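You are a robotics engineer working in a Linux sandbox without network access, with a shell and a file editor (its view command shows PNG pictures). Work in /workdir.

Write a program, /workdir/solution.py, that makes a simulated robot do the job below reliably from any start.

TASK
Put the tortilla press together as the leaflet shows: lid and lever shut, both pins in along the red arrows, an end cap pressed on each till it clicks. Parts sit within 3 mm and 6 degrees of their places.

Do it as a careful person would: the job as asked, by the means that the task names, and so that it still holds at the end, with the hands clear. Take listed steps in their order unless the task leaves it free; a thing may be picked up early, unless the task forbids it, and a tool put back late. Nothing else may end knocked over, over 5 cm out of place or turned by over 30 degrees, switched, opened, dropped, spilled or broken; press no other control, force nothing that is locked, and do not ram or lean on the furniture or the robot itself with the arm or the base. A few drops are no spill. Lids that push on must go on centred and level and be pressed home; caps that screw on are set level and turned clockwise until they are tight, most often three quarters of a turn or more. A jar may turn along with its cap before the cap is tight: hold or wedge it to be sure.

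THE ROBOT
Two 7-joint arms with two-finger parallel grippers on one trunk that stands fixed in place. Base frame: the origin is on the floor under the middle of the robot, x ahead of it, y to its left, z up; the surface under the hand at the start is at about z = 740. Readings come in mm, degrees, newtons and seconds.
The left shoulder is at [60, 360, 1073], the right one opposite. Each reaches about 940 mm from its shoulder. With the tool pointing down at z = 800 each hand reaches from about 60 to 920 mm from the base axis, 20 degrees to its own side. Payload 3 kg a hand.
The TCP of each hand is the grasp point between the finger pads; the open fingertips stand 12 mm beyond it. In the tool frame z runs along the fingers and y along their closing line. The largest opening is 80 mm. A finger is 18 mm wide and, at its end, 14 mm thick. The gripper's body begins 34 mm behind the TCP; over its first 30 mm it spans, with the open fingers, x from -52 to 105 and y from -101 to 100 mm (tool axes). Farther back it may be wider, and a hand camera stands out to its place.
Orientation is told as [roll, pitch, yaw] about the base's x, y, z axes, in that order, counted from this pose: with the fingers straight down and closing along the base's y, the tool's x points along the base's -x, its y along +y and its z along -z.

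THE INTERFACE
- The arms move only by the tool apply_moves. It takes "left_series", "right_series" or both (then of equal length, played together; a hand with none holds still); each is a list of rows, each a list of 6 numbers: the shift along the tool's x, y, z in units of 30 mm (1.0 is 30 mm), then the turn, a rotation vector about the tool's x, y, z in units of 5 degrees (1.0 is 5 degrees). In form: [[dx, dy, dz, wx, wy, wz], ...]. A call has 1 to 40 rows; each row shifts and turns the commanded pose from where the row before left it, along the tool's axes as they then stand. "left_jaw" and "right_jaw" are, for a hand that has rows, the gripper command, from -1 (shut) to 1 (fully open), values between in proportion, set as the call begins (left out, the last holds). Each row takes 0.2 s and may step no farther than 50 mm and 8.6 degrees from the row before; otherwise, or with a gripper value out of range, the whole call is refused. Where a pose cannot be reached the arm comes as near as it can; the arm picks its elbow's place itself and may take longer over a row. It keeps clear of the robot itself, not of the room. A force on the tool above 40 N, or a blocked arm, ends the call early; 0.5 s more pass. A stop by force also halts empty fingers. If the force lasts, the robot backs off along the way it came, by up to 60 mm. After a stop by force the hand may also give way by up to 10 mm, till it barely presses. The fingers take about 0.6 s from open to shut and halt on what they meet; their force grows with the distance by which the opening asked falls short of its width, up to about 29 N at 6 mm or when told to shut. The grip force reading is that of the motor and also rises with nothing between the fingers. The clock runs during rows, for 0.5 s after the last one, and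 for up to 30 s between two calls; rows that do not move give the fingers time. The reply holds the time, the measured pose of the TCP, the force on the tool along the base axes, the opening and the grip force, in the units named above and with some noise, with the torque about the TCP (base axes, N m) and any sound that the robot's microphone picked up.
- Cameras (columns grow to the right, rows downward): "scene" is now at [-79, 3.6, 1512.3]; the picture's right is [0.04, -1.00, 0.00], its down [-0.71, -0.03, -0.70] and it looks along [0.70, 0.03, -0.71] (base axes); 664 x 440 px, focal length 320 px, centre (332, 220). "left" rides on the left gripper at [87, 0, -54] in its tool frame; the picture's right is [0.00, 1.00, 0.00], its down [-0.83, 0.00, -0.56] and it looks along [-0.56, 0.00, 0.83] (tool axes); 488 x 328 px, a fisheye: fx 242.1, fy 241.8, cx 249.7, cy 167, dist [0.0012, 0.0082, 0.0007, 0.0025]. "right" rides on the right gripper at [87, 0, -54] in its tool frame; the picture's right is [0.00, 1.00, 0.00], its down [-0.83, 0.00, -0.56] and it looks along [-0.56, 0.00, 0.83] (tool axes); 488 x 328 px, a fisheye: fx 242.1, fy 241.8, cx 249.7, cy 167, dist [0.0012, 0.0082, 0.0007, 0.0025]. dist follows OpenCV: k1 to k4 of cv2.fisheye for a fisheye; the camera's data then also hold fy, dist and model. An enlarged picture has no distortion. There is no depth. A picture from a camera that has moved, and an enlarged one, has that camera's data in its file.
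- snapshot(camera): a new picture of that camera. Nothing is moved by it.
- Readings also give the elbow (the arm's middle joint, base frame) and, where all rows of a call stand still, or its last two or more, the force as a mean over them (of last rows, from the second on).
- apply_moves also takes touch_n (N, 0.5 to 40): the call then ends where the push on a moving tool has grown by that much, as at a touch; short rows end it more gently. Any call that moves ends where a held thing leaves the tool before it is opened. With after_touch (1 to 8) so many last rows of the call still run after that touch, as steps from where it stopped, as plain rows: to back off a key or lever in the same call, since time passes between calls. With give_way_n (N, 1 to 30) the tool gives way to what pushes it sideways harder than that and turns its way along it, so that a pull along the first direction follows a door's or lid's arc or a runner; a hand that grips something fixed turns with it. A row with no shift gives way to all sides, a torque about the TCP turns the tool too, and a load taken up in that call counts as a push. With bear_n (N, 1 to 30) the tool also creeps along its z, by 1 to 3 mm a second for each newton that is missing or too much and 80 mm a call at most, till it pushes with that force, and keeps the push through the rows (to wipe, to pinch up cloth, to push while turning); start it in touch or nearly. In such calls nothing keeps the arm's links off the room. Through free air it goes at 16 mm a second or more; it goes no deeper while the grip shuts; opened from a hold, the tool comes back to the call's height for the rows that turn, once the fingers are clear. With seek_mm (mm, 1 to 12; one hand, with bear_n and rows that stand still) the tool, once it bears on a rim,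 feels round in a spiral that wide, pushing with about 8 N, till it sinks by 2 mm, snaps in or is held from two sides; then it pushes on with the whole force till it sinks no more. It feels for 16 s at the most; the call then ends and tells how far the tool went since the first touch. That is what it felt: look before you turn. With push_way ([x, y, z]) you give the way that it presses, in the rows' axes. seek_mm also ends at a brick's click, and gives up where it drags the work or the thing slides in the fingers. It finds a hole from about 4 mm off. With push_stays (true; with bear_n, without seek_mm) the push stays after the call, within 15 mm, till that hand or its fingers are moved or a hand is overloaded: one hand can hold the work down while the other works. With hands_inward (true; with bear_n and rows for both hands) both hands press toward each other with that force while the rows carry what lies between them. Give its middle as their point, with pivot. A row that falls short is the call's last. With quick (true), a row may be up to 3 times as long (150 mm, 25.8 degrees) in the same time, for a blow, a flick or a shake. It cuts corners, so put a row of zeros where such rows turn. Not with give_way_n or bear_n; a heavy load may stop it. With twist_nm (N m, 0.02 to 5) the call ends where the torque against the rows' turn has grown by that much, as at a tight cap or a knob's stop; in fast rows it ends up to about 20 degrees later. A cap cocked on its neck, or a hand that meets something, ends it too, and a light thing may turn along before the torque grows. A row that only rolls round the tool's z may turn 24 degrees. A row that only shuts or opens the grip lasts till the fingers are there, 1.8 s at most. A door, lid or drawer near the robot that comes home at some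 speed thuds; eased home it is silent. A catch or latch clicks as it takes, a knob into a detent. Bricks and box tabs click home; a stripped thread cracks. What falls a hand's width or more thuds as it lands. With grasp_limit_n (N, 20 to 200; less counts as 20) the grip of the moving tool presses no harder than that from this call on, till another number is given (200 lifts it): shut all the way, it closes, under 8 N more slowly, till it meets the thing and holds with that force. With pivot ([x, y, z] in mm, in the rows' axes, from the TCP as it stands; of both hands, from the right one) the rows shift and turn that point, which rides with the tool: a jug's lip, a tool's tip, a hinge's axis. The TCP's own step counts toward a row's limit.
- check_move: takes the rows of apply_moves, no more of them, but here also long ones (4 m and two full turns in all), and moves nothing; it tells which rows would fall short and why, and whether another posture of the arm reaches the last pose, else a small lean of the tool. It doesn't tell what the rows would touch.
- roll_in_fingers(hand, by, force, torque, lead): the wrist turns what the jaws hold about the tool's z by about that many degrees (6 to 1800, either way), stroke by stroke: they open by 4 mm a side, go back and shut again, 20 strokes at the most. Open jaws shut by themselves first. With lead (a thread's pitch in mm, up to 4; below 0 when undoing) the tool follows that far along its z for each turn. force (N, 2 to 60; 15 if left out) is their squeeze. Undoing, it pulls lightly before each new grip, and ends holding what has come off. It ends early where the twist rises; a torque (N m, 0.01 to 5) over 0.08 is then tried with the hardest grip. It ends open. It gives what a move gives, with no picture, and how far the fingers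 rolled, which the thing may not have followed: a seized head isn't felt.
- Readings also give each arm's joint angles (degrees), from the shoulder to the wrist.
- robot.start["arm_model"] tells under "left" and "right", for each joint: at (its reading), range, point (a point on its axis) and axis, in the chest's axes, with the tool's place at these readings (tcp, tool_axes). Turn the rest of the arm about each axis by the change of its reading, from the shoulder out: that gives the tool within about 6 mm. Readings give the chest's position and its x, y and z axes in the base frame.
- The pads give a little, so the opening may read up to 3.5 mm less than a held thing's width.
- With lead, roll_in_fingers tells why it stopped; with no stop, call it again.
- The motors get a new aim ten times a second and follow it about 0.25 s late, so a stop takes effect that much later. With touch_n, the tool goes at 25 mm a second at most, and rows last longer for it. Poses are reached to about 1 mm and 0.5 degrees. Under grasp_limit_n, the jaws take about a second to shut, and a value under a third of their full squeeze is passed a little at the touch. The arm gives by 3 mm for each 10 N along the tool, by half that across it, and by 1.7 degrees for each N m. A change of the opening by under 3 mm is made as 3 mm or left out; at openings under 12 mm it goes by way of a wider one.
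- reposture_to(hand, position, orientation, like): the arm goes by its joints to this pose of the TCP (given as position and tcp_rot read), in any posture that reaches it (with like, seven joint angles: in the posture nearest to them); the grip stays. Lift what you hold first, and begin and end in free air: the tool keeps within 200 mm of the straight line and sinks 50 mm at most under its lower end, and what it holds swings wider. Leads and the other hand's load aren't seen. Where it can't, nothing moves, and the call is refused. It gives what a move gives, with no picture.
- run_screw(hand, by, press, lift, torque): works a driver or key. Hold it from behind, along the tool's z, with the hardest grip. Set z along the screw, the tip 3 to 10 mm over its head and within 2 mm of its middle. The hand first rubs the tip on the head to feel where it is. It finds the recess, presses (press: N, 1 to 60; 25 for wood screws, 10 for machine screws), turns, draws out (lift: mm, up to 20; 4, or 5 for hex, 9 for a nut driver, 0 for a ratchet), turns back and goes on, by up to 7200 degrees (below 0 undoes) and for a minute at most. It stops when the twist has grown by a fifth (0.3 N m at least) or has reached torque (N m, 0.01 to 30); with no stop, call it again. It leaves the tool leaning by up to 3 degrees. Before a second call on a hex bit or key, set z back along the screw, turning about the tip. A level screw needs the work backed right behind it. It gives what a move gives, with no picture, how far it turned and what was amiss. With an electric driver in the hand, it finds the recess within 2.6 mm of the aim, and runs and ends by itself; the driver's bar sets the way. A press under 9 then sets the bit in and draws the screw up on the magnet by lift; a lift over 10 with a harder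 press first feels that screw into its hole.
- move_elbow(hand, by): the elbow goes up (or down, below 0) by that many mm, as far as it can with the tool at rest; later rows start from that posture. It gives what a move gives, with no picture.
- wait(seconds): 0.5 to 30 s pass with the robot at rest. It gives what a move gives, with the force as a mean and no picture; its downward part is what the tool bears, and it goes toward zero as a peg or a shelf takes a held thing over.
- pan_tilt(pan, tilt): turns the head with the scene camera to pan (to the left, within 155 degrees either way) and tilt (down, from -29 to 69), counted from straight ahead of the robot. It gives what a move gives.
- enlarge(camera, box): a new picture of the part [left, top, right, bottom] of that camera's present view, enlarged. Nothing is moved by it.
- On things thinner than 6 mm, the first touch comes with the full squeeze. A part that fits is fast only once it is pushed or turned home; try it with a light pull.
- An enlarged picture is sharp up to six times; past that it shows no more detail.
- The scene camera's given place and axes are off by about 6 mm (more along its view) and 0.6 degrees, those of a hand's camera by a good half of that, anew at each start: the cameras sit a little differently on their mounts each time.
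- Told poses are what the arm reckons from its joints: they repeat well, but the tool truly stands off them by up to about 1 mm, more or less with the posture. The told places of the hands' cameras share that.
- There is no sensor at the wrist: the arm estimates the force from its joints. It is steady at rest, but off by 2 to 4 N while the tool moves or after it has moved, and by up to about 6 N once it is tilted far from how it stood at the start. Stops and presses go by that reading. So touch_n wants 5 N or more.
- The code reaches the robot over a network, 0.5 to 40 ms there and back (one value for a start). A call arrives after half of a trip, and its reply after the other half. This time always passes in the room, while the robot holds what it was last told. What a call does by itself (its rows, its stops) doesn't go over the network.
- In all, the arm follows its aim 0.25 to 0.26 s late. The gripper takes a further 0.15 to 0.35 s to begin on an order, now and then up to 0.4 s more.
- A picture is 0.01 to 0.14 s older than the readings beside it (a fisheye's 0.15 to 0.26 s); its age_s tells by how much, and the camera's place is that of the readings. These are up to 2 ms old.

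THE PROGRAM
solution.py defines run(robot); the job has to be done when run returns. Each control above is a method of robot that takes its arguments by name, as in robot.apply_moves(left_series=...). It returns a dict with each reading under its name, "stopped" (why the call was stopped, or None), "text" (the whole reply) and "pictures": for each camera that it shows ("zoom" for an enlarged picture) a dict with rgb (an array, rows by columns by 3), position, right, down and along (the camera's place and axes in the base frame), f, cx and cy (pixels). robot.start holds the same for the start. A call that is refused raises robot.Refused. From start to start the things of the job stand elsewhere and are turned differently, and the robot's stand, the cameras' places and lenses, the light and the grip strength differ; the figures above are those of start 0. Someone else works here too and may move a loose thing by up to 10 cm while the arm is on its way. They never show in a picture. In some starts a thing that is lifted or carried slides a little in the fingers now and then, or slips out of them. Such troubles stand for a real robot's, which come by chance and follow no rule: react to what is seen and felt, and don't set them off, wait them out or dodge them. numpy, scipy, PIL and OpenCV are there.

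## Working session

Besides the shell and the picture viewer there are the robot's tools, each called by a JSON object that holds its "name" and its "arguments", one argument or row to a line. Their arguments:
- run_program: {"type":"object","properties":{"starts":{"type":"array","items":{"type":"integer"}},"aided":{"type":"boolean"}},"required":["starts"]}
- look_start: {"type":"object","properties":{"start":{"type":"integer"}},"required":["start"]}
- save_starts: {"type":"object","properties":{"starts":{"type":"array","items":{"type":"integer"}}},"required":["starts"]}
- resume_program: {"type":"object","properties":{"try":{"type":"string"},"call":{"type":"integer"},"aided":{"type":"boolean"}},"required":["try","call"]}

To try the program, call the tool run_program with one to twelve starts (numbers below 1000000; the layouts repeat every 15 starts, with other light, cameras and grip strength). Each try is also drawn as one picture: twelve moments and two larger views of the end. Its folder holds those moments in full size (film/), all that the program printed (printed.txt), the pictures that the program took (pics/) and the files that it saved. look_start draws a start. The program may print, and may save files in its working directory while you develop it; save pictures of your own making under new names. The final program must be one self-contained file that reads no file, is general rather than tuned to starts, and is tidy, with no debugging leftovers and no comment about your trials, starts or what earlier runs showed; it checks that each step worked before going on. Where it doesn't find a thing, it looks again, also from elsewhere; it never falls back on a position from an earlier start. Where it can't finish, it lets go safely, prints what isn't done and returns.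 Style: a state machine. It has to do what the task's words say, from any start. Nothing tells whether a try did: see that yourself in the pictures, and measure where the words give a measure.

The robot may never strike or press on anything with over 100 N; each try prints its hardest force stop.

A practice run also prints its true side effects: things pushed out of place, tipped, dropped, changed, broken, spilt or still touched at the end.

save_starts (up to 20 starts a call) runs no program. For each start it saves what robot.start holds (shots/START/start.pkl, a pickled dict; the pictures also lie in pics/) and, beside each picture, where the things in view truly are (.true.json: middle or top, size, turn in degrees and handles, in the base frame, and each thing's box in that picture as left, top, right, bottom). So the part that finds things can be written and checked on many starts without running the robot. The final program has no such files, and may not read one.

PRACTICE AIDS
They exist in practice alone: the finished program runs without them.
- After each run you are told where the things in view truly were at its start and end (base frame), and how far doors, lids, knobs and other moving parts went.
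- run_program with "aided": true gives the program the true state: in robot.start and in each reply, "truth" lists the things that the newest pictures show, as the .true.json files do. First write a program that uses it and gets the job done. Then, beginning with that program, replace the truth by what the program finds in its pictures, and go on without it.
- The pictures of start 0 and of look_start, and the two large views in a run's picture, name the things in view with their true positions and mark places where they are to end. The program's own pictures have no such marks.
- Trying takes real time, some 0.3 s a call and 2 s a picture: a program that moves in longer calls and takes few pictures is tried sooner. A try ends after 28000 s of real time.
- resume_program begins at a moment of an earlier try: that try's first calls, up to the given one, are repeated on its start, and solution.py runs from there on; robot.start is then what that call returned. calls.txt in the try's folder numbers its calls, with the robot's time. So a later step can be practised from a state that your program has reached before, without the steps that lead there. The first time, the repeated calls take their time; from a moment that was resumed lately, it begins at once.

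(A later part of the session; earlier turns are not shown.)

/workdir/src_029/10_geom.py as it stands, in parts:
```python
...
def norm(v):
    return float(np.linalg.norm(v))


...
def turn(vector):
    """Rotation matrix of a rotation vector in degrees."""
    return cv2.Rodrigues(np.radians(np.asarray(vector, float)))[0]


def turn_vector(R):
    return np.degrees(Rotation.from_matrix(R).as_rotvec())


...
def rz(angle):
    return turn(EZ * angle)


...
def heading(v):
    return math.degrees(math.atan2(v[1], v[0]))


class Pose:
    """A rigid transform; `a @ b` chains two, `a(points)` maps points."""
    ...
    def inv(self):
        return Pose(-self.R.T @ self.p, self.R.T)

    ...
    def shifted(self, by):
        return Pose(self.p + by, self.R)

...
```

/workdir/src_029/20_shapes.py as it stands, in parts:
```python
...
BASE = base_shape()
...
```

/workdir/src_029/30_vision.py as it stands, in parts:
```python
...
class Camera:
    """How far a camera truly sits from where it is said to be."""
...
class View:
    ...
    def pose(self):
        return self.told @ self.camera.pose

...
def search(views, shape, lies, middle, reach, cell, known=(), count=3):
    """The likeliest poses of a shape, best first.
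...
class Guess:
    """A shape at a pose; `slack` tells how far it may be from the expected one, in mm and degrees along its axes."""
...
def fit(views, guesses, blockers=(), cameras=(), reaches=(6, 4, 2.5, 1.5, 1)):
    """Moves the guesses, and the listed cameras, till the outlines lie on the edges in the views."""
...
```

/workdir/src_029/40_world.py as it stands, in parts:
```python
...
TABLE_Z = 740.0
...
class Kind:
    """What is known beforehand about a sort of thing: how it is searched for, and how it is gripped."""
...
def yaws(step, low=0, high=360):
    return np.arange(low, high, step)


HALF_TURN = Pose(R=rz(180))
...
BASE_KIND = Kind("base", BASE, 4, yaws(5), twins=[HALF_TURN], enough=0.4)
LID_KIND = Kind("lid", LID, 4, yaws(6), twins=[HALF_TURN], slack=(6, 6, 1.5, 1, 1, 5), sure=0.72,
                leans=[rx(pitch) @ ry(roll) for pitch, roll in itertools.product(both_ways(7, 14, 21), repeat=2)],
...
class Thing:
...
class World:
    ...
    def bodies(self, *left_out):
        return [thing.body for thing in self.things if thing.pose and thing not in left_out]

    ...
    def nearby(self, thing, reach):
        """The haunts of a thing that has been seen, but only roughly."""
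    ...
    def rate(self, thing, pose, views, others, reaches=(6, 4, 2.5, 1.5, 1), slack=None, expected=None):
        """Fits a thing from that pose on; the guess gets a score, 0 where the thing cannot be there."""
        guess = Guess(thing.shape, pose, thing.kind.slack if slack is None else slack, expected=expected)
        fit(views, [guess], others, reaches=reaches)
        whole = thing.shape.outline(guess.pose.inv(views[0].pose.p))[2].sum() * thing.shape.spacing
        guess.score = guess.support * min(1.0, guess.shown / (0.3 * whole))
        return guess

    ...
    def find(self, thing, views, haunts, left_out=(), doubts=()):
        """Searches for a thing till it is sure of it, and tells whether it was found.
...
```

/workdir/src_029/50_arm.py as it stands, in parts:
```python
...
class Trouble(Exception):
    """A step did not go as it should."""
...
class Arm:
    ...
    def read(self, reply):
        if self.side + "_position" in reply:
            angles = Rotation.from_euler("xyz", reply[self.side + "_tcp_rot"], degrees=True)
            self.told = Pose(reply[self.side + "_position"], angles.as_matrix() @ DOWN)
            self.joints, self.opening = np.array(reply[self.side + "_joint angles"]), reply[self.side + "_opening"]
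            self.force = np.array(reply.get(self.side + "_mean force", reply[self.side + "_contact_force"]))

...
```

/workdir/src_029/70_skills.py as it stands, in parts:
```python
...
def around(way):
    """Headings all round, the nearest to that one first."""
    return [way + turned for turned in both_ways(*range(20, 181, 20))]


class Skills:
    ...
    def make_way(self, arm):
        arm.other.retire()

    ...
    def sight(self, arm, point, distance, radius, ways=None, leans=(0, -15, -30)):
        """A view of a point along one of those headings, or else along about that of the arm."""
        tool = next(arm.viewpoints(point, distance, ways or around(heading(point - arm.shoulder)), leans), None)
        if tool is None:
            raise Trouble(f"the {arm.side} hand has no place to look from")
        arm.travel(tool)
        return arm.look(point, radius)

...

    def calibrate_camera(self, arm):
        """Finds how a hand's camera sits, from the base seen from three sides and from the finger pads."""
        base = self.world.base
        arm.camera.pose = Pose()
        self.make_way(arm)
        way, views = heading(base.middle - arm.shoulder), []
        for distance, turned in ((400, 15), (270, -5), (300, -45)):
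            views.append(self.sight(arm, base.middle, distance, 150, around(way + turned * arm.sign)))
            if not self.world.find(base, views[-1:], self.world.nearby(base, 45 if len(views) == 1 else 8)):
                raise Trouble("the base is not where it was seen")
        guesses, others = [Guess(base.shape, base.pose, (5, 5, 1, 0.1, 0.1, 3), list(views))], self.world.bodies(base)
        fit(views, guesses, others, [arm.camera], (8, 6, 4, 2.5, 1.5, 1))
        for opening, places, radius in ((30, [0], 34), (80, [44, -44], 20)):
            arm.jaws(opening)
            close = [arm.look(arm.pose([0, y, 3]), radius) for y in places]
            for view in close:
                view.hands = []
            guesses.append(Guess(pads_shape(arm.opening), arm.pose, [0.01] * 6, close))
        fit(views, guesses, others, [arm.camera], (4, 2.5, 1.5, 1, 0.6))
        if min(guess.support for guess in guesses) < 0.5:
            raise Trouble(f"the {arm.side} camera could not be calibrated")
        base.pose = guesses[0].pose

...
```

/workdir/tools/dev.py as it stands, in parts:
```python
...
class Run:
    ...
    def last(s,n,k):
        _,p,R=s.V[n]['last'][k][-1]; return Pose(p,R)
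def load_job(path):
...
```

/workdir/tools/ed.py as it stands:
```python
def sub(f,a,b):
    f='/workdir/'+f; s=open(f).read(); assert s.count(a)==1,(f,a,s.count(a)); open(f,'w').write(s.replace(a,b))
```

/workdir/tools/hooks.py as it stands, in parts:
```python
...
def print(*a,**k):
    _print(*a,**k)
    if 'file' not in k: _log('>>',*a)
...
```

```bash
cd /workdir && cat exp/t45.py; cat tools/dev.py; cat tools/hooks.py; cat tools/lg.sh tools/sum.sh
```

```text
exec(open('tools/dev.py').read())
r=Run('029_start70'); ims=[]
for n in (2,3):
    v=r.view(n); l=r.V[n]['last']['BASE']; _,p,R=l[0]; P=Pose(p,R); print(P)
    ims.append(overlay(v,[(BASE,P)],1.4))
    g=Guess(BASE,P,(6,6,6,1,1,5)); fit([v],[g],reaches=(8,6,4,2.5,1.5)); print(g.pose,g.support); ims.append(overlay(v,[(BASE,g.pose)],1.4))
sheet(ims,2)
import pickle,glob,time,sys,os
for f in sorted(glob.glob('/workdir/src/*.py')):
    if os.path.basename(f)[:2]<=os.environ.get('UPTO','99'): exec(compile(open(f).read(),f,'exec'))
def overlay(view,things,sc=1.0,col=None):
    im=cv2.resize(view.rgb,None,fx=sc,fy=sc,interpolation=cv2.INTER_CUBIC)
    for shape,pose in things:
        P,T,w=shape.outline(pose.inv(view.pose.p)); P=pose(P)
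        ok=view.pose.inv(P)[:,2]>5
        for u,ww in zip((view.project(P[ok])+.5)*sc-.5,w[ok]):
            if abs(u).max()<5000: cv2.circle(im,(int(u[0]*16),int(u[1]*16)),13,col or ((0,255,0) if ww>.5 else (0,160,255)),-1,cv2.LINE_AA,4)
    return im
def sheet(ims,cols,out='/workdir/v/a.png'):
    h=max(i.shape[0] for i in ims); w=max(i.shape[1] for i in ims)
    ims=[cv2.copyMakeBorder(i,0,h-i.shape[0],0,w-i.shape[1],0) for i in ims]
    while len(ims)%cols: ims.append(ims[0]*0)
    cv2.imwrite(out,np.vstack([np.hstack(ims[i:i+cols]) for i in range(0,len(ims),cols)])[...,::-1])
class Run:
    def __init__(s,name): s.name=name; s.V=pickle.load(open(glob.glob('/workdir/runs/%s/views.pkl'%name)[0],'rb'))
    def view(s,n):
        d=s.V[n]; c=Camera(3,.4); c.pose=Pose(*d['camera']); h=[Pose(*x) for x in d['hands']]
        return View(d.get('picture') or pickle.load(open('/workdir/runs/%s/views/%d.pkl'%(s.name,n),'rb')),c,[(PALM,p) for p in h[::2]])
    def last(s,n,k):
        _,p,R=s.V[n]['last'][k][-1]; return Pose(p,R)
def load_job(path):
    class R_: pass
    d={'robot':R_()}
    for k,v in list(globals().items()):
        if isinstance(v,(Kind,Shape,type)) and not k.startswith('_'): d[k]=v
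        if isinstance(v,Kind):
            for i,g in enumerate([*v.grips,*v.spare_grips]): d[k,i]=g
    for i in range(1,7): d['press',i]=press_shape(i)
    class U(pickle.Unpickler):
        def persistent_load(s,k): return d[k]
    j=Job.__new__(Job); j.__dict__.update(U(open('/workdir/runs/'+path,'rb')).load()); return j
def _vs(s,d): s.__dict__.update(d); s.image=cv2.GaussianBlur(np.log(s.rgb.astype(np.float32) + 25), (0, 0), 1.0)
View.__setstate__=_vs


# ---- dev hooks (not part of the final program)
import time as _t, pickle as _pk, os as _os
_LOG=open('log.txt','w'); _N=[0]; _T0=_t.time(); _JOB=[None]
_TR={}
def _log(*a): print('%5.0f'%(_t.time()-_T0),*a,file=_LOG,flush=True)
def _overlay(view,things):
    im=view.rgb.copy()
    for shape,pose in things:
        P,T,w=shape.outline(pose.inv(view.pose.p)); P=pose(P); ok=view.shows(P)
        for u,ww in zip(view.project(P[ok]),w[ok]): cv2.circle(im,(int(u[0]*16),int(u[1]*16)),13,(0,255,0) if ww>.5 else (0,160,255),-1,cv2.LINE_AA,4)
    return im
_VIEWS=[]
_view_init=View.__init__
def _vi(self,picture,camera,hands=()):
    _view_init(self,picture,camera,hands); self.n=len(_VIEWS); self.last={}
    c=View.__new__(View); c.__dict__.update({k:v for k,v in self.__dict__.items() if k not in ('image','rgb')}); _VIEWS.append(c)
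    _os.makedirs('views',exist_ok=True); _pk.dump(picture,open('views/%d.pkl'%self.n,'wb'))
View.__init__=_vi
View.__getstate__=lambda s:{k:v for k,v in s.__dict__.items() if k not in ('image','redness','reds','last')}
def _vs(s,d): s.__dict__.update(d); s.last={}; s.image=cv2.GaussianBlur(np.log(s.rgb.astype(np.float32) + 25), (0, 0), 1.0)
View.__setstate__=_vs
def _rss():
    import resource; return resource.getrusage(resource.RUSAGE_SELF).ru_maxrss//1024
_fit=fit
def _name(shape):
    for k in ('BASE','LID','LEVER','PIN','CAP','PIN_REST','CAP_REST','LEVER_REST','TABLE','LEAFLET'):
        if globals()[k] is shape: return k
    return 'PRESS' if len(shape.solids)>10 else 'pads'
def fit(views,guesses,blockers=(),cameras=(),reaches=(6,4,2.5,1.5,1)):
    before=[g.pose for g in guesses]
    _fit(views,guesses,blockers,cameras,reaches)
    for g in guesses:
        for v in g.views or views:
            v.last.setdefault(_name(g.shape),[]).append((g.support,g.shape,g.pose))
    if views[0].camera is not _JOB[0].rig.scene and not _QUIET:
        _log('   fit v%s'%[v.n for v in views],' '.join('%s %.2f %dmm d(%.1f,%.1f)'%(_name(g.shape),g.support,g.shown,*b.gap(g.pose)) for g,b in zip(guesses,before)))
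def _wrap(cls,name,after=None):
    f=getattr(cls,name)
    def g(self,*a,**k):
        if after is None: _log(name.upper(),'done',self.world.done,'call',_N[0],'MB',_rss()); _save(self,name)
        try: r=f(self,*a,**k)
        except Trouble: raise
        except Exception:
            import traceback; _print('BUG',traceback.format_exc()); raise
        if after: after(self,r,*a,**k)
        return r
    g.__name__=name; setattr(cls,name,g)
for _n in 'survey look_around calibrate resume plan move_base fetch put_aside hand_over ferry set_down insert_pin push_pin put_cap press_cap check centre recover finish'.split(): _wrap(Job,_n)
_wrap(Arm,'feel',lambda s,r,goal,*a: _log('  feel',s.side,goal,'touch' if r else '','e',np.round(s.pose.p-goal.p,1),'F',s.force))
_wrap(Arm,'travel',lambda s,r,goal: goal is s.park or _log('  travel',s.side,goal,'e',np.round(s.pose.p-goal.p,1)))
_wrap(Arm,'jaws',lambda s,r,o: _log('  jaws',s.side,o,s.opening))
_QUIET=[]; _see_load=Skills.see_load
def _sl(self,arm,v):
    _QUIET.append(1)
    try: _see_load(self,arm,v)
    finally:
        _QUIET.pop(); l=v.last[_name(arm.load.thing.shape)]; l.sort(key=lambda x:-sum(x[2].gap(arm.pose@arm.load.place))); del l[:-1]
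        _log('   fit v[%d] %s %.2f'%(v.n,arm.load.thing.name.upper(),l[-1][0]))
    _log('  load',arm.load.grip.pose@arm.load.place)
Skills.see_load=_sl
_wrap(Skills,'find_seated',lambda s,r,step,part,v: _log('  seated',step.name,r,part.pose and (s.world.base.pose.inv@part.pose),part.pose and np.round(step.offsets(s.world.base.pose.inv@part.pose),1)))
_wrap(Skills,'fit_press',lambda s,r,*a: _log('  press',s.world.base.pose,_err(s.world.base,s.world.base.pose),*[s.world.base.pose.inv@p for p in r[::3]]))
_wrap(Skills,'see_ears',lambda s,r,*a: _log('  ears',np.round((s.anchor.inv@s.world.base.pose).p,1)))
_TRUTH={}
def _err(thing,pose):
    c=[t for k,t in _TRUTH.items() if k[0].endswith(thing.name)]
    if not c or pose is None: return ''
    m=pose(thing.kind.shape.middle); t=min(c,key=lambda t:norm(np.array(t['centre'])-m))
    return 'truth-est %s'%np.round(np.array(t['centre'])-m,1)
_wrap(Skills,'refit',lambda s,r,thing: thing is s.world.base or _log('  at',thing.name,thing.pose,_err(thing,thing.pose)))
_call=Rig.call
def _c(self,control,**a):
    t=_t.time(); r=_call(self,control,**a); _N[0]+=1; e=_TR.setdefault(control,[0,0]); e[0]+=1; e[1]+=_t.time()-t
    if r.get('truth') and control in ('enlarge','snapshot'):
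        for n in {t['name'] for t in r['truth']}:
            for k in [k for k in _TRUTH if k[0]==n]: del _TRUTH[k]
        for i,t in enumerate(r['truth']): _TRUTH[t['name'],i]=t
    odd={k:str(v)[:70] for k,v in r.items() if not k.startswith(('left_','right_','left joints','right joints','stopped in','chest','head','text','truth','pictures','clock')) and v}
    if odd: _log('  !',odd)
    if control=='reposture_to': _log('  reposture',a['hand'],r['clock'],self.arms[a['hand']].joints)
    if 'left_series' in a and 'right_series' in a: _log('  both',*[(x.pose.p.round(1),x.force,x.opening) for x in self.arms.values()])
    return r
Rig.call=_c
_print=print
def print(*a,**k):
    _print(*a,**k)
    if 'file' not in k: _log('>>',*a)
def _statics(job):
    d={'robot':job.rig.robot}
    for k,v in globals().items():
        if isinstance(v,(Kind,Shape,type)) and not k.startswith('_'): d[k]=v
        if isinstance(v,Kind):
            for i,g in enumerate([*v.grips,*v.spare_grips]): d[k,i]=g
    for i in range(1,7): d['press',i]=press_shape(i)
    return d
def _save(job,name):
    ids={id(v):k for k,v in _statics(job).items()}
    class P(_pk.Pickler):
        def persistent_id(s,o): return ids.get(id(o))
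    _os.makedirs('states',exist_ok=True)
    with open('states/%d_%s.pkl'%(_N[0],name),'wb') as f: P(f).dump({k:v for k,v in job.__dict__.items() if k!='survey'})
def _restore(job):
    d=_statics(job)
    class U(_pk.Unpickler):
        def persistent_load(s,k): return d[k]
    job.__dict__.update(U(open('/workdir/runs/'+RESTORE,'rb')).load()); job.setbacks=0
    for s,a in job.arms.items(): a.upright=Arm(None,s).upright; a.read(job.rig.robot.start)
    n,name=RESTORE.split('/')[-1][:-4].split('_',1); _N[0]=int(n)
    def first(): del job.survey; return getattr(job,name)()
    job.survey=first
_RNG=[]
_follow=Arm.follow
def _f(self,poses,**o):
    if self.load and DROPS and self.load.thing.name==DROPS[0] and len(poses)>12 and not o:
        DROPS.pop(0); k=int(_RNG[0].integers(3,len(poses)-1)); _follow(self,poses[:k]); _log('  DROP',self.load.thing.name,self.pose)
        self.rig.call('apply_moves',**{self.side+'_series':rows_through([self.pose,*poses[k:k+4]]),self.side+'_jaw':-0.25}); self.jaws(0)
    return _follow(self,poses,**o)
Arm.follow=_f
def run(robot):
    job=_JOB[0]=Job(robot)
    _RNG.append(np.random.default_rng(int(abs(robot.start['left_position'][0]*1000))+SEED))
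    if RESTORE: _restore(job)
    try: job.run()
    finally:
        _os.makedirs('views',exist_ok=True)
        for v in _VIEWS:
            th=[]; v.rgb=_pk.load(open('views/%d.pkl'%v.n,'rb'))['rgb']
            for k,l in v.last.items(): th+=[(s,p) for _,s,p in ([l[-1]] if v.camera is not job.rig.scene else sorted(l,key=lambda x:-x[0])[:1])]
            cv2.imwrite('views/%d.jpg'%v.n,_overlay(v,th)[...,::-1],[1,92]); v.rgb=None
        _pk.dump([dict(camera=(v.camera.pose.p,v.camera.pose.R),hands=[(p.p,p.R) for _,p in v.hands],last={k:[(a,p.p,p.R) for a,_,p in l] for k,l in v.last.items()}) for v in _VIEWS],open('views.pkl','wb'))
        _log('END calls',_N[0],{k:(n,round(t)) for k,(n,t) in _TR.items()})
#!/bin/bash
# lg.sh RUN START pattern before after
grep -v "  jaws\|'stopped'" runs/$(printf %03d $1)_start$2/log.txt | grep -B${4:-25} -A${5:-3} -- "$3" | cut -c1-${W:-165} | sed 's/^ *[0-9]* //; s/  */ /g'
#!/bin/bash
cd /workdir; for d in runs/$(printf %03d $1)_start*; do echo "${d#runs/} $(grep -o 'MB [0-9]*' $d/log.txt | tail -n1) $(tail -n1 $d/log.txt | cut -c1-24) $(grep -c touch $d/log.txt) touches"; done
```

```bash
cd /workdir && head -c 5000 runs/029_start70/printed.txt; ls runs | head -80; df -h . | tail -1
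```

```text
Setback: the base is not where it was seen.
Setback: the base is not where it was seen.
Setback: the base is not where it was seen.
Setback: the base is not where it was seen.
Setback: the base is not where it was seen.
Setback: the base is not where it was seen.
Setback: the base is not where it was seen.
Setback: the base is not where it was seen.
Setback: the base is not where it was seen.
Setback: the base is not where it was seen.
Setback: the base is not where it was seen.
Setback: the base is not where it was seen.
Setback: the base is not where it was seen.
Not done: lid, pin of the lid, cap of the lid, lever, pin of the lever, cap of the lever.
024_start31
024_start32
024_start33
024_start34
024_start35
024_start36
024_start37
024_start38
024_start39
024_start40
024_start41
024_start42
025_start43
025_start44
025_start45
025_start46
025_start47
025_start48
025_start49
025_start50
025_start51
025_start52
025_start53
025_start54
026_start55
026_start56
026_start57
026_start58
026_start59
026_start60
026_start61
026_start62
026_start63
026_start64
026_start65
026_start66
027_start63
028_start60
029_start67
029_start68
029_start69
029_start70
029_start71
029_start72
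029_start73
029_start74
029_start75
029_start76
029_start77
029_start78
/dev/vda        252G   14G   68G  17% /
```

```bash
cd /workdir && cat > exp/t46.py <<'E'
exec(open('tools/dev.py').read())
H=[];S=[]
for d in sorted(glob.glob('runs/02[4569]_start*')):
    try: V=pickle.load(open(d+'/views.pkl','rb'))
    except Exception as e: continue
    seen=[]
    for i,v in enumerate(V):
        p,R=v['camera']
        if not any(np.allclose(p,q) for q,_ in seen): seen.append((p,R))
    if len(seen)==3:
        S.append(np.r_[seen[0][0],turn_vector(seen[0][1])])
        for p,R in seen[1:]: H.append(np.r_[p,turn_vector(R)])
H=np.array(H);S=np.array(S)
np.set_printoptions(precision=2,suppress=True)
print(len(H),H.mean(0),H.std(0),H.min(0),H.max(0))
print(len(S),S.mean(0),S.std(0),S.min(0),S.max(0))
E
OMP_NUM_THREADS=1 python3 exp/t46.py; W=200 tools/lg.sh 29 70 "Setback" 14 0 | head -60
```

```text
94 [-0.05 -0.27 -0.34  0.01 -0.02  0.01] [2.24 2.   3.63 0.2  0.22 0.22] [-4.51 -4.94 -7.   -0.49 -0.6  -0.47] [5.83 3.99 8.36 0.55 0.64 0.6 ]
47 [ 1.16 -1.8  -5.38 -0.07 -0.01 -0.02] [2.98 5.5  6.7  0.34 0.29 0.25] [ -4.33 -30.82 -21.62  -1.28  -0.71  -0.47] [ 6.1   6.86 14.26  0.57  0.75  0.51]
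SURVEY done 0 call 0 MB 88
 reposture left 3.6 [ 6.4 -17.7 -25. 139.2 -8.8 57.2 -12.7]
CALIBRATE done 0 call 11 MB 187
 travel left (565.7, 86.9, 1053.1 | 180.0, 0.0, 170.2) e [-0.3 -0. -0.9]
 fit v[2] BASE 0.46 1629mm d(1.4,0.2)
 fit v[2] BASE 0.37 1619mm d(2.5,1.0)
 travel left (664.3, 92.6, 945.0 | 180.0, 0.0, 150.2) e [0.6 0.3 0.3]
 fit v[3] BASE 0.36 1610mm d(3.9,1.3)
 fit v[3] BASE 0.32 1541mm d(5.1,1.2)
>> Setback: the base is not where it was seen.
RECOVER done 0 call 17 MB 187
SURVEY done 0 call 17 MB 187
CALIBRATE done 0 call 26 MB 187
 travel left (565.5, 87.0, 1053.1 | -180.0, 0.0, 170.2) e [-0.6 0.2 0.9]
 fit v[6] BASE 0.46 1629mm d(1.1,0.2)
 fit v[6] BASE 0.37 1624mm d(2.3,0.8)
 travel left (664.7, 92.6, 944.9 | 180.0, 0.0, 150.2) e [ 0.1 -0.2 0.4]
 fit v[7] BASE 0.35 1610mm d(3.3,1.3)
 fit v[7] BASE 0.31 1541mm d(4.4,1.1)
>> Setback: the base is not where it was seen.
RECOVER done 0 call 32 MB 187
SURVEY done 0 call 32 MB 187
 reposture left 41.8 [ 5.4 -17.7 -24.1 139.5 -8.3 57. -13.4]
CALIBRATE done 0 call 42 MB 188
 travel left (565.5, 86.9, 1053.1 | -180.0, 0.0, 170.2) e [ 1.4 0. -1.5]
 fit v[10] BASE 0.46 1629mm d(1.4,0.2)
 fit v[10] BASE 0.37 1622mm d(2.5,0.9)
 travel left (665.0, 93.0, 944.9 | 180.0, 0.0, 150.2) e [ 0.7 -0.7 0.3]
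 fit v[11] BASE 0.35 1607mm d(3.2,1.3)
 fit v[11] BASE 0.32 1541mm d(4.2,1.3)
>> Setback: the base is not where it was seen.
RECOVER done 0 call 48 MB 188
SURVEY done 0 call 48 MB 188
CALIBRATE done 0 call 57 MB 188
 travel left (565.5, 87.0, 1053.1 | -180.0, 0.0, 170.2) e [ 0.3 0.3 -0. ]
 fit v[14] BASE 0.46 1629mm d(1.2,0.1)
 fit v[14] BASE 0.37 1624mm d(2.7,0.7)
 travel left (665.0, 92.8, 944.9 | 180.0, 0.0, 150.2) e [ 0.3 0.3 -0.4]
 fit v[15] BASE 0.36 1607mm d(3.3,1.2)
 fit v[15] BASE 0.32 1541mm d(4.4,1.0)
>> Setback: the base is not where it was seen.
RECOVER done 0 call 63 MB 188
SURVEY done 0 call 63 MB 188
 reposture left 77.5 [ 6.3 -17.7 -24.9 139.3 -8.6 57.2 -13.1]
CALIBRATE done 0 call 73 MB 188
 travel left (565.3, 87.0, 1053.1 | 180.0, 0.0, 170.2) e [ 0.1 0.6 -2. ]
 fit v[18] BASE 0.46 1629mm d(1.1,0.2)
 fit v[18] BASE 0.38 1624mm d(3.1,0.9)
 travel left (665.0, 92.7, 945.0 | 180.0, 0.0, 150.2) e [ 0.8 -0.4 0.1]
 fit v[19] BASE 0.37 1607mm d(3.8,1.3)
 fit v[19] BASE 0.32 1538mm d(4.4,1.3)
>> Setback: the base is not where it was seen.
RECOVER done 0 call 79 MB 188
SURVEY done 0 call 79 MB 188
CALIBRATE done 0 call 88 MB 191
 travel left (565.5, 86.9, 1053.1 | 180.0, 0.0, 170.2) e [ 1.5 0.2 -0.5]
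 fit v[22] BASE 0.45 1629mm d(1.9,0.1)
 fit v[22] BASE 0.38 1622mm d(2.6,1.0)
 travel left (664.5, 93.4, 945.0 | 180.0, 0.0, 150.2) e [-0.2 -0. -0.6]
 fit v[23] BASE 0.35 1607mm d(3.5,1.1)
```

```bash
cd /workdir && ls runs/029_start70 shots | head -60; cat > exp/t46.py <<'E'
exec(open('tools/dev.py').read())
np.set_printoptions(precision=1,suppress=True)
for d in sorted(glob.glob('runs/02[4569]_start*')):
    try: V=pickle.load(open(d+'/views.pkl','rb'))
    except Exception as e: continue
    seen=[]
    for i,v in enumerate(V):
        p,R=v['camera']
        if not any(np.allclose(p,q) for q,_ in seen): seen.append((p,R))
    if len(seen)==3 and norm(seen[0][0])>14: print(d,seen[0][0],turn_vector(seen[0][1]),seen[1][0],seen[2][0])
E
OMP_NUM_THREADS=1 python3 exp/t46.py
```

```text
runs/029_start70:
calls.txt
film
film.png
log.txt
pics
printed.txt
solution.py
states
views
views.pkl

shots:
0
1
10
11
12
13
14
2
3
4
5
6
7
8
9
runs/024_start38 [ -0.  -30.8 -17.5] [-1.3  0.3 -0.1] [ 5.8 -1.5 -6.1] [ 1.3  0.9 -5. ]
runs/025_start43 [  5.7   2.3 -17.1] [-0.   0.4 -0.1] [-1.4  3.7 -5.6] [-1.6  0.   1.7]
runs/026_start62 [-1.  -2.5 14.3] [-0.2  0.   0.3] [ 2.1 -3.4  1.7] [ 1.5 -0.7  5.1]
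runs/026_start66 [ -0.   -4.  -21.6] [ 0.1  0.2 -0. ] [-0.3 -1.9 -4.4] [-4.4  2.2 -2.9]
runs/029_start75 [  1.5  -1.4 -20.2] [-0.2  0.3 -0.1] [ 0.8  1.2 -3.2] [-0.6  2.8  2.1]
```

{"name": "save_starts", "arguments": {
  "starts": [70]
}}

```text
shots/70: start.pkl, pics/000_scene.true.json, pics/000_right.true.json, pics/000_left.true.json
```

```bash
cd /workdir && python3 -c "
import json,pickle
for s in (70,10):
    print(s)
    for t in json.load(open('shots/%d/pics/000_scene.true.json'%s)): print({k:v for k,v in t.items() if k in ('name','centre','turn','size','top')})
    d=pickle.load(open('shots/%d/start.pkl'%s,'rb')); print(d['chest position'],d['chest axes'],d['head pan, tilt'],d['left_position']); print(d['text'][:300] if 'text' in d else '')
"; cat src/20_shapes.py | head -150
```

```text
70


# ---------------------------------------------------------------- shapes

def spread(a, b, spacing):
    """Points along a line, about `spacing` apart."""
    count = max(1, round(norm(b - a) / spacing))
    return a + ((np.arange(count) + 0.5) / count)[:, None] * (b - a)


def thinned(points, spacing):
    """Indices of one point per cube of that size."""
    return np.unique(np.floor(points / spacing).astype(int), axis=0, return_index=True)[1]


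def circle(centre, axis, radius, sides=24):
    angles = np.arange(sides) * 2 * np.pi / sides
    return centre + radius * np.column_stack([np.cos(angles), np.sin(angles)]) @ frame_along(axis)[:, :2].T


class Solid:
    """The convex hull of some corners."""

    def __init__(self, corners, red=False):
        self.corners = np.array(corners, float)
        self.red = red
        self.hull = ConvexHull(self.corners)
        self.planes = np.unique(self.hull.equations.round(6) + 0.0, axis=0)

    def edges(self):
        """Both ends of each edge, with the normals of the two faces that meet there."""
        faces, normals = self.hull.simplices, self.hull.equations[:, :3]
        for i, neighbours in enumerate(self.hull.neighbors):
            for k, j in enumerate(neighbours):
                if i < j and normals[i] @ normals[j] < 0.99999:
                    a, b = self.corners[np.delete(faces[i], k)]
                    yield a, b, normals[i], normals[j]

    def skin(self, spacing):
        triangles = self.corners[self.hull.simplices]
        sides = triangles[:, 1:] - triangles[:, :1]
        areas = np.linalg.norm(np.cross(sides[:, 0], sides[:, 1]), axis=1) / 2
        chosen = np.repeat(triangles, np.ceil(4 * areas / spacing ** 2).astype(int), axis=0)
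        shares = np.random.default_rng(0).dirichlet(np.ones(3), len(chosen))
        return np.vstack([self.corners, np.einsum("nk,nkj->nj", shares, chosen)])


def box(xs, ys, zs):
    return Solid(list(itertools.product(xs, ys, zs)))


def rod(start, axis, profile, red=False, sides=24):
    """A round piece; the profile lists (distance along the axis, radius)."""
    axis = unit(axis)
    return Solid(np.vstack([circle(start + far * axis, axis, radius, sides) for far, radius in profile]), red)


def mark(corners, normal):
    """A closed line that shows on a flat face."""
    corners = np.array(corners, float)
    return [(a, b, normal) for a, b in zip(corners, np.roll(corners, 1, axis=0))]


def bore(centre, normal, radius=4.4):
    return mark(circle(np.array(centre, float), normal, radius, 12), normal)


class Shape:
    """A thing made of convex solids: tells its outline, what it hides and how far points are from it."""

    CREASE = 0.3        # weight of an edge between two visible faces, against 1 for a silhouette

    def __init__(self, solids, marks=(), spacing=3.0):
        self.solids, self.marks, self.spacing = solids, marks, spacing
        self.planes = np.vstack([solid.planes for solid in solids])
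        self.firsts = np.cumsum([0] + [len(solid.planes) for solid in solids[:-1]])
        self.corners = np.vstack([solid.corners for solid in solids])
        self.low, self.high = self.corners.min(0), self.corners.max(0)
        self.middle = (self.low + self.high) / 2
        self.radius = np.linalg.norm(self.corners - self.middle, axis=1).max()

    def joined(self, other, pose):
        """This shape with another one fixed to it at a pose."""
        solids = [Solid(pose(solid.corners), solid.red) for solid in other.solids]
        marks = [(pose(a), pose(b), pose.R @ normal) for a, b, normal in other.marks]
        return Shape(self.solids + solids, [*self.marks, *marks], min(self.spacing, 2.0))

    def distances(self, points):
        """For each point and solid a lower bound of the distance, below zero inside."""
        return np.maximum.reduceat(points @ self.planes[:, :3].T + self.planes[:, 3], self.firsts, axis=1)

    def hides(self, points, eye):
        room = -(points @ self.planes[:, :3].T + self.planes[:, 3] + 0.25)
        rate = (eye - points) @ self.planes[:, :3].T
        part = room / np.where(np.abs(rate) < 1e-9, 1e-9, rate)
        enters = np.maximum.reduceat(np.where(rate <= -1e-9, part, 0), self.firsts, axis=1)
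        leaves = np.minimum.reduceat(np.where(rate > -1e-9, part, 1), self.firsts, axis=1)
        return ((np.maximum(enters, 0) < leaves) & (leaves < 1)).any(1)

    def skin(self):
        """Points on the surface, and which of them are red."""
        parts = [solid.skin(1.5 * self.spacing) for solid in self.solids]
        points = np.vstack(parts)
        red = np.repeat([solid.red for solid in self.solids], [len(part) for part in parts])
        depths = [self.distances(batch).min(1) for batch in np.array_split(points, 1 + len(points) // 500)]
        outer = np.flatnonzero(np.concatenate(depths) > -0.2)
        keep = outer[thinned(points[outer], 1.5 * self.spacing)]
        return points[keep], red[keep]

    def edges(self):
        """Rows of point, direction, two face normals, and the weight when both faces show."""
        rows = [np.r_[p, unit(b - a), n, n, 1.0] for a, b, n in self.marks for p in spread(a, b, self.spacing)]
        for k, solid in enumerate(self.solids):
            for a, b, n, m in solid.edges():
                points = spread(a, b, self.spacing)
                sharp = n @ m < 0.8
                over_n, over_m, outside = (
                    (np.delete(self.distances(points + 0.8 * unit(way)), k, axis=1) < 0).any(1)
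                    for way in (n - m, m - n, n + m))
                for p, on_n, on_m, out in zip(points, over_n, over_m, outside):
                    if not (on_n or on_m or out):
                        rows.append(np.r_[p, unit(b - a), n, m, self.CREASE * sharp])
                    elif sharp and out and on_n != on_m:
                        face = m if on_n else n
                        rows.append(np.r_[p, unit(b - a), face, face, self.CREASE])
        return np.array(rows)

    def outline(self, eye):
        """Points, directions and weights of the edges that show from the eye."""
        rows = self.edges
        sight = eye - rows[:, :3]
        first, second = (sight * rows[:, 6:9]).sum(1) > 0, (sight * rows[:, 9:12]).sum(1) > 0
        weights = np.where(first & second, rows[:, 12], first | second)
        shown = np.flatnonzero(weights > 0)
        shown = shown[~self.hides(rows[shown, :3], eye)]
        return rows[shown, :3], rows[shown, 3:6], weights[shown]


# The press. Base: origin on the table under the disc, y toward the low ears, red arrows on the +x side.
# Lid: origin under its disc, y toward its knuckle. Lever: origin in its knuckle, y toward the handle.
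# Pin: origin in its head, y toward the tip. Cap: origin in its middle, y toward its mouth.

LOW_BORE = np.array([0.0, 98.0, 43.0])
TALL_BORE = np.array([0.0, -100.4, 61.0])
EAR_OUT = 24.0
PLATE_TOP = 28.0
PIN_TIP = 67.0
FEET = np.array([[-48, -48, 0], [48, -48, 0], [-48, 48, 0], [48, 48, 0], [0, -100, 0]], float)Traceback (most recent call last):
  File "<string>", line 5, in <module>
    for t in json.load(open('shots/%d/pics/000_scene.true.json'%s)): print({k:v for k,v in t.items() if k in ('name','centre','turn','size','top')})
                                                                                           ^^^^^^^
AttributeError: 'str' object has no attribute 'items'
```

```bash
cd /workdir && python3 -c "
import json,pickle
for s in (70,10):
    print(s)
    j=json.load(open('shots/%d/pics/000_scene.true.json'%s))
    L=j if isinstance(j,list) else [v for v in j.values() if isinstance(v,list)][0]
    for t in L: print({k:v for k,v in t.items() if k in ('name','centre','turn','top')})
    d=pickle.load(open('shots/%d/start.pkl'%s,'rb')); print(d['chest position'],d['chest axes'],d['head pan, tilt'],d['left_position'])
"; sed -n 150,229p src/20_shapes.py
```

```text
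70
{'name': 'press base', 'centre': [727.0, 59.0, 776.0]}
{'name': 'press lid', 'centre': [811.0, 302.0, 753.0]}
{'name': 'press lever', 'centre': [712.0, -249.0, 762.0]}
{'name': 'hinge pin', 'centre': [654.0, -121.0, 770.0]}
{'name': 'hinge pin', 'centre': [723.0, -110.0, 770.0]}
{'name': 'end cap', 'centre': [650.0, 334.0, 769.0]}
{'name': 'end cap', 'centre': [631.0, 277.0, 769.0]}
{'name': 'lever rest', 'centre': [718.0, -280.0, 751.0]}
{'name': 'pin rest', 'centre': [689.0, -118.0, 755.0]}
{'name': 'cap rest', 'centre': [642.0, 305.0, 751.0]}
[0.1, 0.0, 1073.0] [[1.0, 0.0004, 0.0], [-0.0004, 1.0, 0.0], [0.0, 0.0, 1.0]] [2.4, 43.0] [604.1, 313.4, 1104.8]
10
{'name': 'press base', 'centre': [727.0, 59.0, 776.0]}
{'name': 'press lid', 'centre': [811.0, 302.0, 753.0]}
{'name': 'press lever', 'centre': [712.0, -249.0, 762.0]}
{'name': 'hinge pin', 'centre': [654.0, -121.0, 770.0]}
{'name': 'hinge pin', 'centre': [723.0, -110.0, 770.0]}
{'name': 'end cap', 'centre': [650.0, 334.0, 769.0]}
{'name': 'end cap', 'centre': [631.0, 277.0, 769.0]}
{'name': 'cap rest', 'centre': [642.0, 305.0, 751.0]}
{'name': 'pin rest', 'centre': [689.0, -118.0, 755.0]}
{'name': 'lever rest', 'centre': [718.0, -280.0, 751.0]}
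[0.1, 0.1, 1073.0] [[1.0, 0.0004, 0.0], [-0.0004, 1.0, 0.0], [0.0, 0.0, 1.0]] [-0.5, 44.4] [518.9, 284.1, 1017.7]
FEET = np.array([[-48, -48, 0], [48, -48, 0], [-48, 48, 0], [48, 48, 0], [0, -100, 0]], float)
HANDLE_START = np.array([0.0, 140.5, 3.0])
HANDLE_WAY = unit([0.0, 70.2, 14.0])


def knuckle(centre):
    return rod(centre, EX, [(-13, 11), (13, 11)]), bore(centre + 13 * EX, EX) + bore(centre - 13 * EX, -EX)


def base_shape():
    solids = [rod(0 * EZ, EZ, [(21, 80), (PLATE_TOP, 80)], sides=96), box((-46, 46), (-113, 111), (20.5, 27.3))]
    solids += [rod(foot, EZ, [(0, 8), (21, 10)], sides=12) for foot in FEET]
    marks = []
    for hole in (LOW_BORE, TALL_BORE):
        for side in (EX, -EX):
            solids += [rod(hole, side, [(14, 11), (EAR_OUT, 11)]),
                       box((14 * side[0], EAR_OUT * side[0]), (hole[1] - 9.3, hole[1] + 9.3), (27.3, hole[2]))]
            marks += bore(hole + 14 * side, -side) + bore(hole + EAR_OUT * side, side)
        arrow = [(27, 0), (36, 6), (36, 2), (45, 2), (45, -2), (36, -2), (36, -6)]
        marks += mark([(x, hole[1] + y, 27.4) for x, y in arrow], EZ)
    return Shape(solids, marks)


def lid_shape():
    hinge, marks = knuckle(LOW_BORE - PLATE_TOP * EZ)
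    disc = rod(0 * EZ, EZ, [(0, 80), (4, 80)], sides=96)
    return Shape([disc, box((-6.6, 6.6), (-62, 91), (4, 25.7)), hinge], marks)


def lever_shape():
    hinge, marks = knuckle(np.zeros(3))
    handle = rod(HANDLE_START, HANDLE_WAY, [(0, 8.2), (71.6, 8.2)], red=True)
    return Shape([hinge, box((-6.8, 6.8), (8, 143), (-6.8, 6.8)), handle], marks, spacing=2.0)


def rest_shape(width, length, posts):
    return Shape([box((-width / 2, width / 2), (-length / 2, length / 2), (0, 8))] + posts)


@functools.lru_cache(maxsize=None)
def fingers_shape(opening):
    """The fingers in tool axes, at an opening in mm."""
    solids = []
    for side in (1, -1):
        solids.append(box((-9, 9), (side * opening / 2, side * (opening / 2 + 14.5)), (-6, 12)))
        solids.append(Solid([(x, side * (opening / 2 + y), z) for x in (-10.5, 10.5)
                             for y, z in ((10, -6), (15, -6), (27, -24), (27, -36), (14, -36))]))
    return Shape(solids)


def pads_shape(opening):
    """The lines of the finger pads that a hand's camera sees, and by which it is calibrated."""
    lines = [((8, 1, 10.15), (8, 13, 10.15)), ((9, 9.8, -5), (9, 9.8, 8)), ((9, 14.75, -4), (9, 14.75, 8)),
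             ((8, 8.5, -6), (-8, 8.5, -6)), ((-8.9, 0.5, -6), (-8.9, 7.5, -6)), ((9, 0.5, -6), (9, 9.5, -6)),
             ((9, 0, -6), (3.5, 0, -6))]
    marks = [(*((np.array(line) + (opening / 2 - 0.2) * EY) * [1, side, 1]), unit([1, 0, -1]))
             for line in lines for side in (1, -1)]
    return Shape([box((-1, 1), (-1, 1), (-201, -199))], marks, spacing=0.7)


PALM = Shape([Solid([(x * wide, y * long, z) for x in (-1, 1) for y in (-1, 1)
                     for wide, long, z in ((18, 96, -34), (22, 101, -42), (30, 101, -112))]),
              box((-53, -22), (-16, 16), (-87, -43)),
              Solid([(x, y, z) for y in (-14, 14) for x, z in ((97, -46), (111, -66), (90, -80), (76, -61))]),
              rod(np.array([84.0, 0, -70]), [-54, 0, -26], [(0, 6), (60, 6)], sides=4),
              rod(-122 * EZ, EY, [(40, 10), (101, 10)], sides=4),
              rod(-130 * EZ, -EX - EY, [(40, 26), (88, 20)], sides=6),
              rod(0 * EZ, -EZ, [(108, 46), (260, 46)], sides=8)], spacing=4.0)
BASE = base_shape()
LID = lid_shape()
LEVER = lever_shape()
PIN = Shape([rod(0 * EY, EY, [(-6, 8), (-5, 9), (6, 9)]), rod(0 * EY, EY, [(6, 4), (60, 4), (PIN_TIP, 1.5)])],
            spacing=1.5)
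CAP = Shape([rod(0 * EY, EY, [(-8, 7.5), (-6.5, 9), (8, 9)], red=True)], bore(8 * EY, EY, 5.9), spacing=1.5)
PLAIN_CAP = Shape(CAP.solids, spacing=1.5)
PIN_REST = rest_shape(120, 90, [box((x - 7.6, x + 7.6), (y - 3, y + 3), (8, 30)) for x in (-35, 35) for y in (-17, 22)])
CAP_REST = rest_shape(120, 60, [box((x - 9.5, x + 9.5), (-9.5, 9.5), (8, 22)) for x in (-30, 30)])
LEVER_REST = rest_shape(70, 200, [box((-11.3, 11.3), (y - 4, y + 4), (8, 22)) for y in (-33, 65)])
LEAFLET = Shape([Solid([(x, y, z) for y in (-210, 210) for x, z in ((-96, 0), (96, 0), (0, 265))])], spacing=10.0)
TABLE = Shape([box((0, 1), (-600, 600), (-30, 0))], [(y * EY, y * EY + 500 * EX, EZ) for y in (-600, 600)], spacing=15.0)
```

```bash
cd /workdir && python3 - <<'E'
import sys; sys.path.insert(0,'tools')
from ed import sub
sub('src/40_world.py','''LID_KIND = Kind("lid"''','''ROUGH_BASE_KIND = Kind("base", BASE, 4, yaws(5), twins=[HALF_TURN], slack=(8, 8, 8, 0.6, 0.6, 5), enough=0.4)
LID_KIND = Kind("lid"''')
sub('src/70_skills.py','''    def calibrate_camera(self, arm):
        """Finds how a hand's camera sits, from the base seen from three sides and from the finger pads."""
        base = self.world.base
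        arm.camera.pose = Pose()
        self.make_way(arm)
        way, views = heading(base.middle - arm.shoulder), []
        for distance, turned in ((400, 15), (270, -5), (300, -45)):
            views.append(self.sight(arm, base.middle, distance, 150, around(way + turned * arm.sign)))
            if not self.world.find(base, views[-1:], self.world.nearby(base, 45 if len(views) == 1 else 8)):
                raise Trouble("the base is not where it was seen")
        guesses, others = [Guess(base.shape, base.pose, (5, 5, 1, 0.1, 0.1, 3), list(views))], self.world.bodies(base)
        fit(views, guesses, others, [arm.camera], (8, 6, 4, 2.5, 1.5, 1))
''','''    def apparent_base(self, view, reach):
        """The pose at which a camera that is not calibrated yet shows the base, which may be too high or too low."""
        base = self.world.base
        seen = Thing(ROUGH_BASE_KIND, base.pose)
        if not self.world.find(seen, [view], self.world.nearby(seen, reach), [base]):
            raise Trouble("the base is not where it was seen")
        return self.world.rate(seen, seen.pose, [view], self.world.bodies(base)).pose

    def calibrate_camera(self, arm):
        """Finds how a hand's camera sits, from the base seen from three sides and from the finger pads."""
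        base, others = self.world.base, self.world.bodies(self.world.base)
        arm.camera.pose = Pose()
        self.make_way(arm)
        way, views = heading(base.middle - arm.shoulder), []
        for distance, turned in ((400, 15), (270, -5), (300, -45)):
            view = self.sight(arm, base.middle, distance, 150, around(way + turned * arm.sign))
            views.append(view)
            seen = self.apparent_base(view, 45 if len(views) == 1 else 12)
            ray = seen.p - view.pose.p
            depth_error = ray * (TABLE_Z - seen.p[2]) / ray[2]
            arm.camera.pose = view.told.inv @ view.pose.shifted(depth_error)
            base.pose = Pose(seen.p + depth_error, rz(seen.yaw))
        guesses = [Guess(base.shape, base.pose, (5, 5, 1, 0.1, 0.1, 3), list(views))]
        fit(views, guesses, others, [arm.camera], (10, 8, 6, 4, 2.5, 1.5, 1))
''')
E
cat > exp/t47.py <<'E'
exec(open('tools/dev.py').read())
np.set_printoptions(precision=2,suppress=True)
import re
rng=np.random.default_rng(int(sys.argv[1]))
names=[os.path.basename(d) for d in sorted(glob.glob('runs/02[46]_start*'))]
for name in rng.permutation(names)[:int(sys.argv[2])]:
    r=Run(name)
    f=sorted(glob.glob('runs/%s/states/*_calibrate.pkl'%name),key=lambda s:int(os.path.basename(s).split('_')[0]))[0]
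    idx=[i for i,v in enumerate(r.V) if 'pads' in v['last']]
    for k,side in ((0,'left'),(3,'right')):
        j=load_job(f[5:]); arm=j.arms[side]
        ns=list(range(idx[k]-3,idx[k]+3)); true=Pose(*r.V[ns[0]]['camera'])
        err=Pose(rng.normal(size=3)*[4,4,0]+[0,0,rng.choice([-1,1])*rng.uniform(8,17)],turn(rng.normal(size=3)*0.45))
        def mk(n):
            v=r.view(n); v.camera=arm.camera; v.told=v.told@true@err.inv; return v
        q=list(ns)
        j.make_way=lambda a:None
        j.sight=lambda *a:mk(q.pop(0))
        def look(*a):
            n=q.pop(0); P=r.last(n,'pads'); arm.told=P; arm.offset=np.zeros(3); return mk(n)
        arm.look=look
        L=open('runs/%s/log.txt'%name).read()
        def jaws(o):
            m=re.search(r'jaws %s %d ([\d.]+)'%(side,o),L); arm.opening=float(m.group(1))
        arm.jaws=jaws
        t=time.time()
        try: j.calibrate_camera(arm); d=err.inv@arm.camera.pose; print(name,side,err.p,'->',d.p,turn_vector(d.R),'%.0fs'%(time.time()-t),flush=True)
        except Trouble as e: print(name,side,err.p,turn_vector(err.R),'FAIL',e,len(q),flush=True)
E
(OMP_NUM_THREADS=1 timeout 550 python3 exp/t47.py 1 10 > /tmp/a1.txt 2>&1 &  OMP_NUM_THREADS=1 timeout 550 python3 exp/t47.py 2 10 > /tmp/a2.txt 2>&1; wait); cat /tmp/a1.txt /tmp/a2.txt
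```

```text
024_start32 left [-1.93  2.4  11.63] -> [0.   0.01 0.01] [0.   0.   0.01] 1s
024_start32 right [-1.1   5.18 14.52] -> [-0.    0.01  0.  ] [ 0.01 -0.   -0.01] 1s
026_start64 left [ 0.87  8.47 14.99] -> [-0.   -0.04 -0.02] [-0.02  0.   -0.  ] 1s
026_start64 right [ -2.06  -6.59 -15.67] -> [-0.02 -0.01 -0.01] [ 0.    0.   -0.02] 1s
024_start38 left [-0.39  0.38  9.33] -> [ 0.01 -0.05 -0.02] [-0.03  0.    0.01] 1s
024_start38 right [ -3.27   2.93 -15.7 ] -> [ 0.   -0.05 -0.02] [-0.02 -0.   -0.01] 1s
026_start60 left [ -1.26   0.22 -14.48] -> [0.   0.04 0.01] [ 0.02 -0.   -0.  ] 1s
026_start60 right [ 0.94  3.04 12.34] -> [-0.01  0.   -0.  ] [ 0.    0.   -0.01] 1s
026_start59 left [  1.01   3.58 -15.44] -> [-0.   -0.03 -0.02] [-0.02  0.01  0.01] 1s
026_start59 right [  0.77  -6.52 -15.43] -> [-0.03 -0.06 -0.01] [-0.04  0.   -0.03] 1s
026_start66 left [ 1.87  3.5  -8.05] -> [ 0.   -0.03 -0.02] [-0.01  0.    0.01] 1s
026_start66 right [-0.55  0.13 11.88] -> [-0.06 -0.05  0.01] [-0.03  0.02 -0.03] 1s
026_start65 left [ 4.88  1.53 16.97] -> [ 0.   -0.01 -0.  ] [-0.01  0.    0.01] 1s
026_start65 right [ 0.58 -0.77 11.39] -> [ 0.01 -0.   -0.  ] [-0.   -0.    0.01] 1s
026_start58 left [  2.66   6.1  -11.29] -> [-0.    0.    0.01] [-0. -0. -0.] 1s
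026_start58 right [-5.    2.36 13.19] -> [-0.    0.02 -0.  ] [ 0.01 -0.   -0.01] 1s
026_start63 left [ -0.71  -3.38 -14.21] -> [ 0.   -0.01 -0.01] [-0.01 -0.   -0.  ] 1s
026_start63 right [  5.83  -0.21 -10.66] -> [-0.01 -0.02 -0.01] [-0.01 -0.   -0.02] 1s
024_start42 left [-4.64  3.33 15.62] -> [-0.02 -0.03 -0.04] [-0.02  0.01 -0.01] 1s
024_start42 right [ -4.7    0.64 -14.24] -> [-0.01 -0.02 -0.01] [-0.01  0.   -0.01] 1s
026_start65 left [-0.4   2.18 -9.69] -> [ 0.   -0.01 -0.01] [-0.  0.  0.] 1s
026_start65 right [  1.64  -4.04 -12.24] -> [ 0.01 -0.   -0.  ] [ 0.   -0.    0.01] 1s
026_start63 left [  3.37   0.51 -13.8 ] -> [-0.   -0.01 -0.01] [-0.01  0.   -0.01] 1s
026_start63 right [-4.52 -1.69 13.52] -> [-0.01 -0.02 -0.01] [-0.01 -0.   -0.02] 1s
026_start62 left [ 3.88 -0.94 -8.35] -> [0.01 0.02 0.01] [ 0.01 -0.    0.  ] 1s
026_start62 right [  4.86   0.35 -13.33] -> [ 0.02  0.01 -0.  ] [ 0.01 -0.    0.02] 1s
026_start57 left [  2.59  -0.79 -15.5 ] -> [ 0.   -0.04 -0.03] [-0.02  0.    0.01] 1s
026_start57 right [  4.79   0.3  -14.75] -> [-0.    0.04  0.02] [ 0.02 -0.   -0.01] 1s
026_start59 left [-5.02 -3.54  8.38] -> [-0.   -0.03 -0.02] [-0.02  0.01  0.01] 1s
026_start59 right [-0.42 -3.04 15.45] -> [-0.02 -0.07 -0.01] [-0.04 -0.   -0.03] 1s
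024_start38 left [ 5.71 -2.67 12.71] -> [ 0.01 -0.05 -0.02] [-0.03  0.    0.01] 1s
024_start38 right [ -2.71  -3.28 -10.57] -> [-0.01 -0.05 -0.02] [-0.02 -0.   -0.01] 1s
024_start37 left [9.83 1.27 9.66] -> [-0.    0.02  0.01] [ 0.01 -0.   -0.  ] 1s
024_start37 right [ -7.87   3.6  -16.79] -> [-0.    0.01  0.  ] [ 0. -0. -0.] 1s
026_start66 left [-2.98 -0.17 15.42] -> [-0.   -0.03 -0.02] [-0.01  0.    0.01] 1s
026_start66 right [-5.4  -2.37 13.03] -> [-0.06 -0.06  0.01] [-0.04  0.02 -0.03] 1s
026_start55 left [ -1.78   8.3  -14.04] -> [ 0.01  0.   -0.  ] [ 0.   -0.    0.01] 1s
026_start55 right [ 1.41 -6.25 16.5 ] -> [-0.01 -0.04 -0.01] [-0.02 -0.   -0.02] 1s
026_start61 left [-5.58  1.72 13.64] -> [-0.01  0.    0.  ] [ 0.    0.   -0.01] 1s
026_start61 right [ 2.61 -0.35 16.64] -> [-0.01 -0.03 -0.02] [-0.01 -0.   -0.01] 1s
```

```bash
cd /workdir && cat > exp/t48.py <<'E'
exec(open('tools/dev.py').read())
np.set_printoptions(precision=2,suppress=True)
out=[]
for d in sorted(glob.glob('runs/02[4569]_start*')):
    name=os.path.basename(d); r=Run(name); v=r.view(1); v.camera=Camera(6,.6)
    l=r.V[1]['last']['BASE']; s,p,R=max(l,key=lambda x:x[0]); w=World()
    a=w.rate(Thing(BASE_KIND),Pose(p,R),[v],[]); b=w.rate(Thing(ROUGH_BASE_KIND),Pose(p,R),[v],[],(8,6,4,2.5,1.5))
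    out.append((round(a.score,2),round(b.score,2),round(b.pose.p[2]-740,1),name))
for o in sorted(out)[:14]: print(o)
E
OMP_NUM_THREADS=1 python3 exp/t48.py
```

```text
(np.float64(0.5), np.float64(0.73), np.float64(-24.5), '024_start38')
(np.float64(0.5), np.float64(0.78), np.float64(-19.0), '026_start66')
(np.float64(0.55), np.float64(0.71), np.float64(-14.9), '029_start70')
(np.float64(0.55), np.float64(0.71), np.float64(-11.5), '026_start65')
(np.float64(0.56), np.float64(0.72), np.float64(-12.3), '024_start35')
(np.float64(0.56), np.float64(0.73), np.float64(-13.8), '024_start37')
(np.float64(0.59), np.float64(0.74), np.float64(11.5), '026_start62')
(np.float64(0.6), np.float64(0.74), np.float64(-10.6), '025_start44')
(np.float64(0.6), np.float64(0.76), np.float64(-13.0), '029_start74')
(np.float64(0.62), np.float64(0.76), np.float64(-13.7), '026_start60')
(np.float64(0.62), np.float64(0.77), np.float64(-10.2), '025_start46')
(np.float64(0.63), np.float64(0.71), np.float64(6.9), '024_start33')
(np.float64(0.63), np.float64(0.77), np.float64(-9.3), '024_start31')
(np.float64(0.64), np.float64(0.7), np.float64(-7.6), '024_start41')
```

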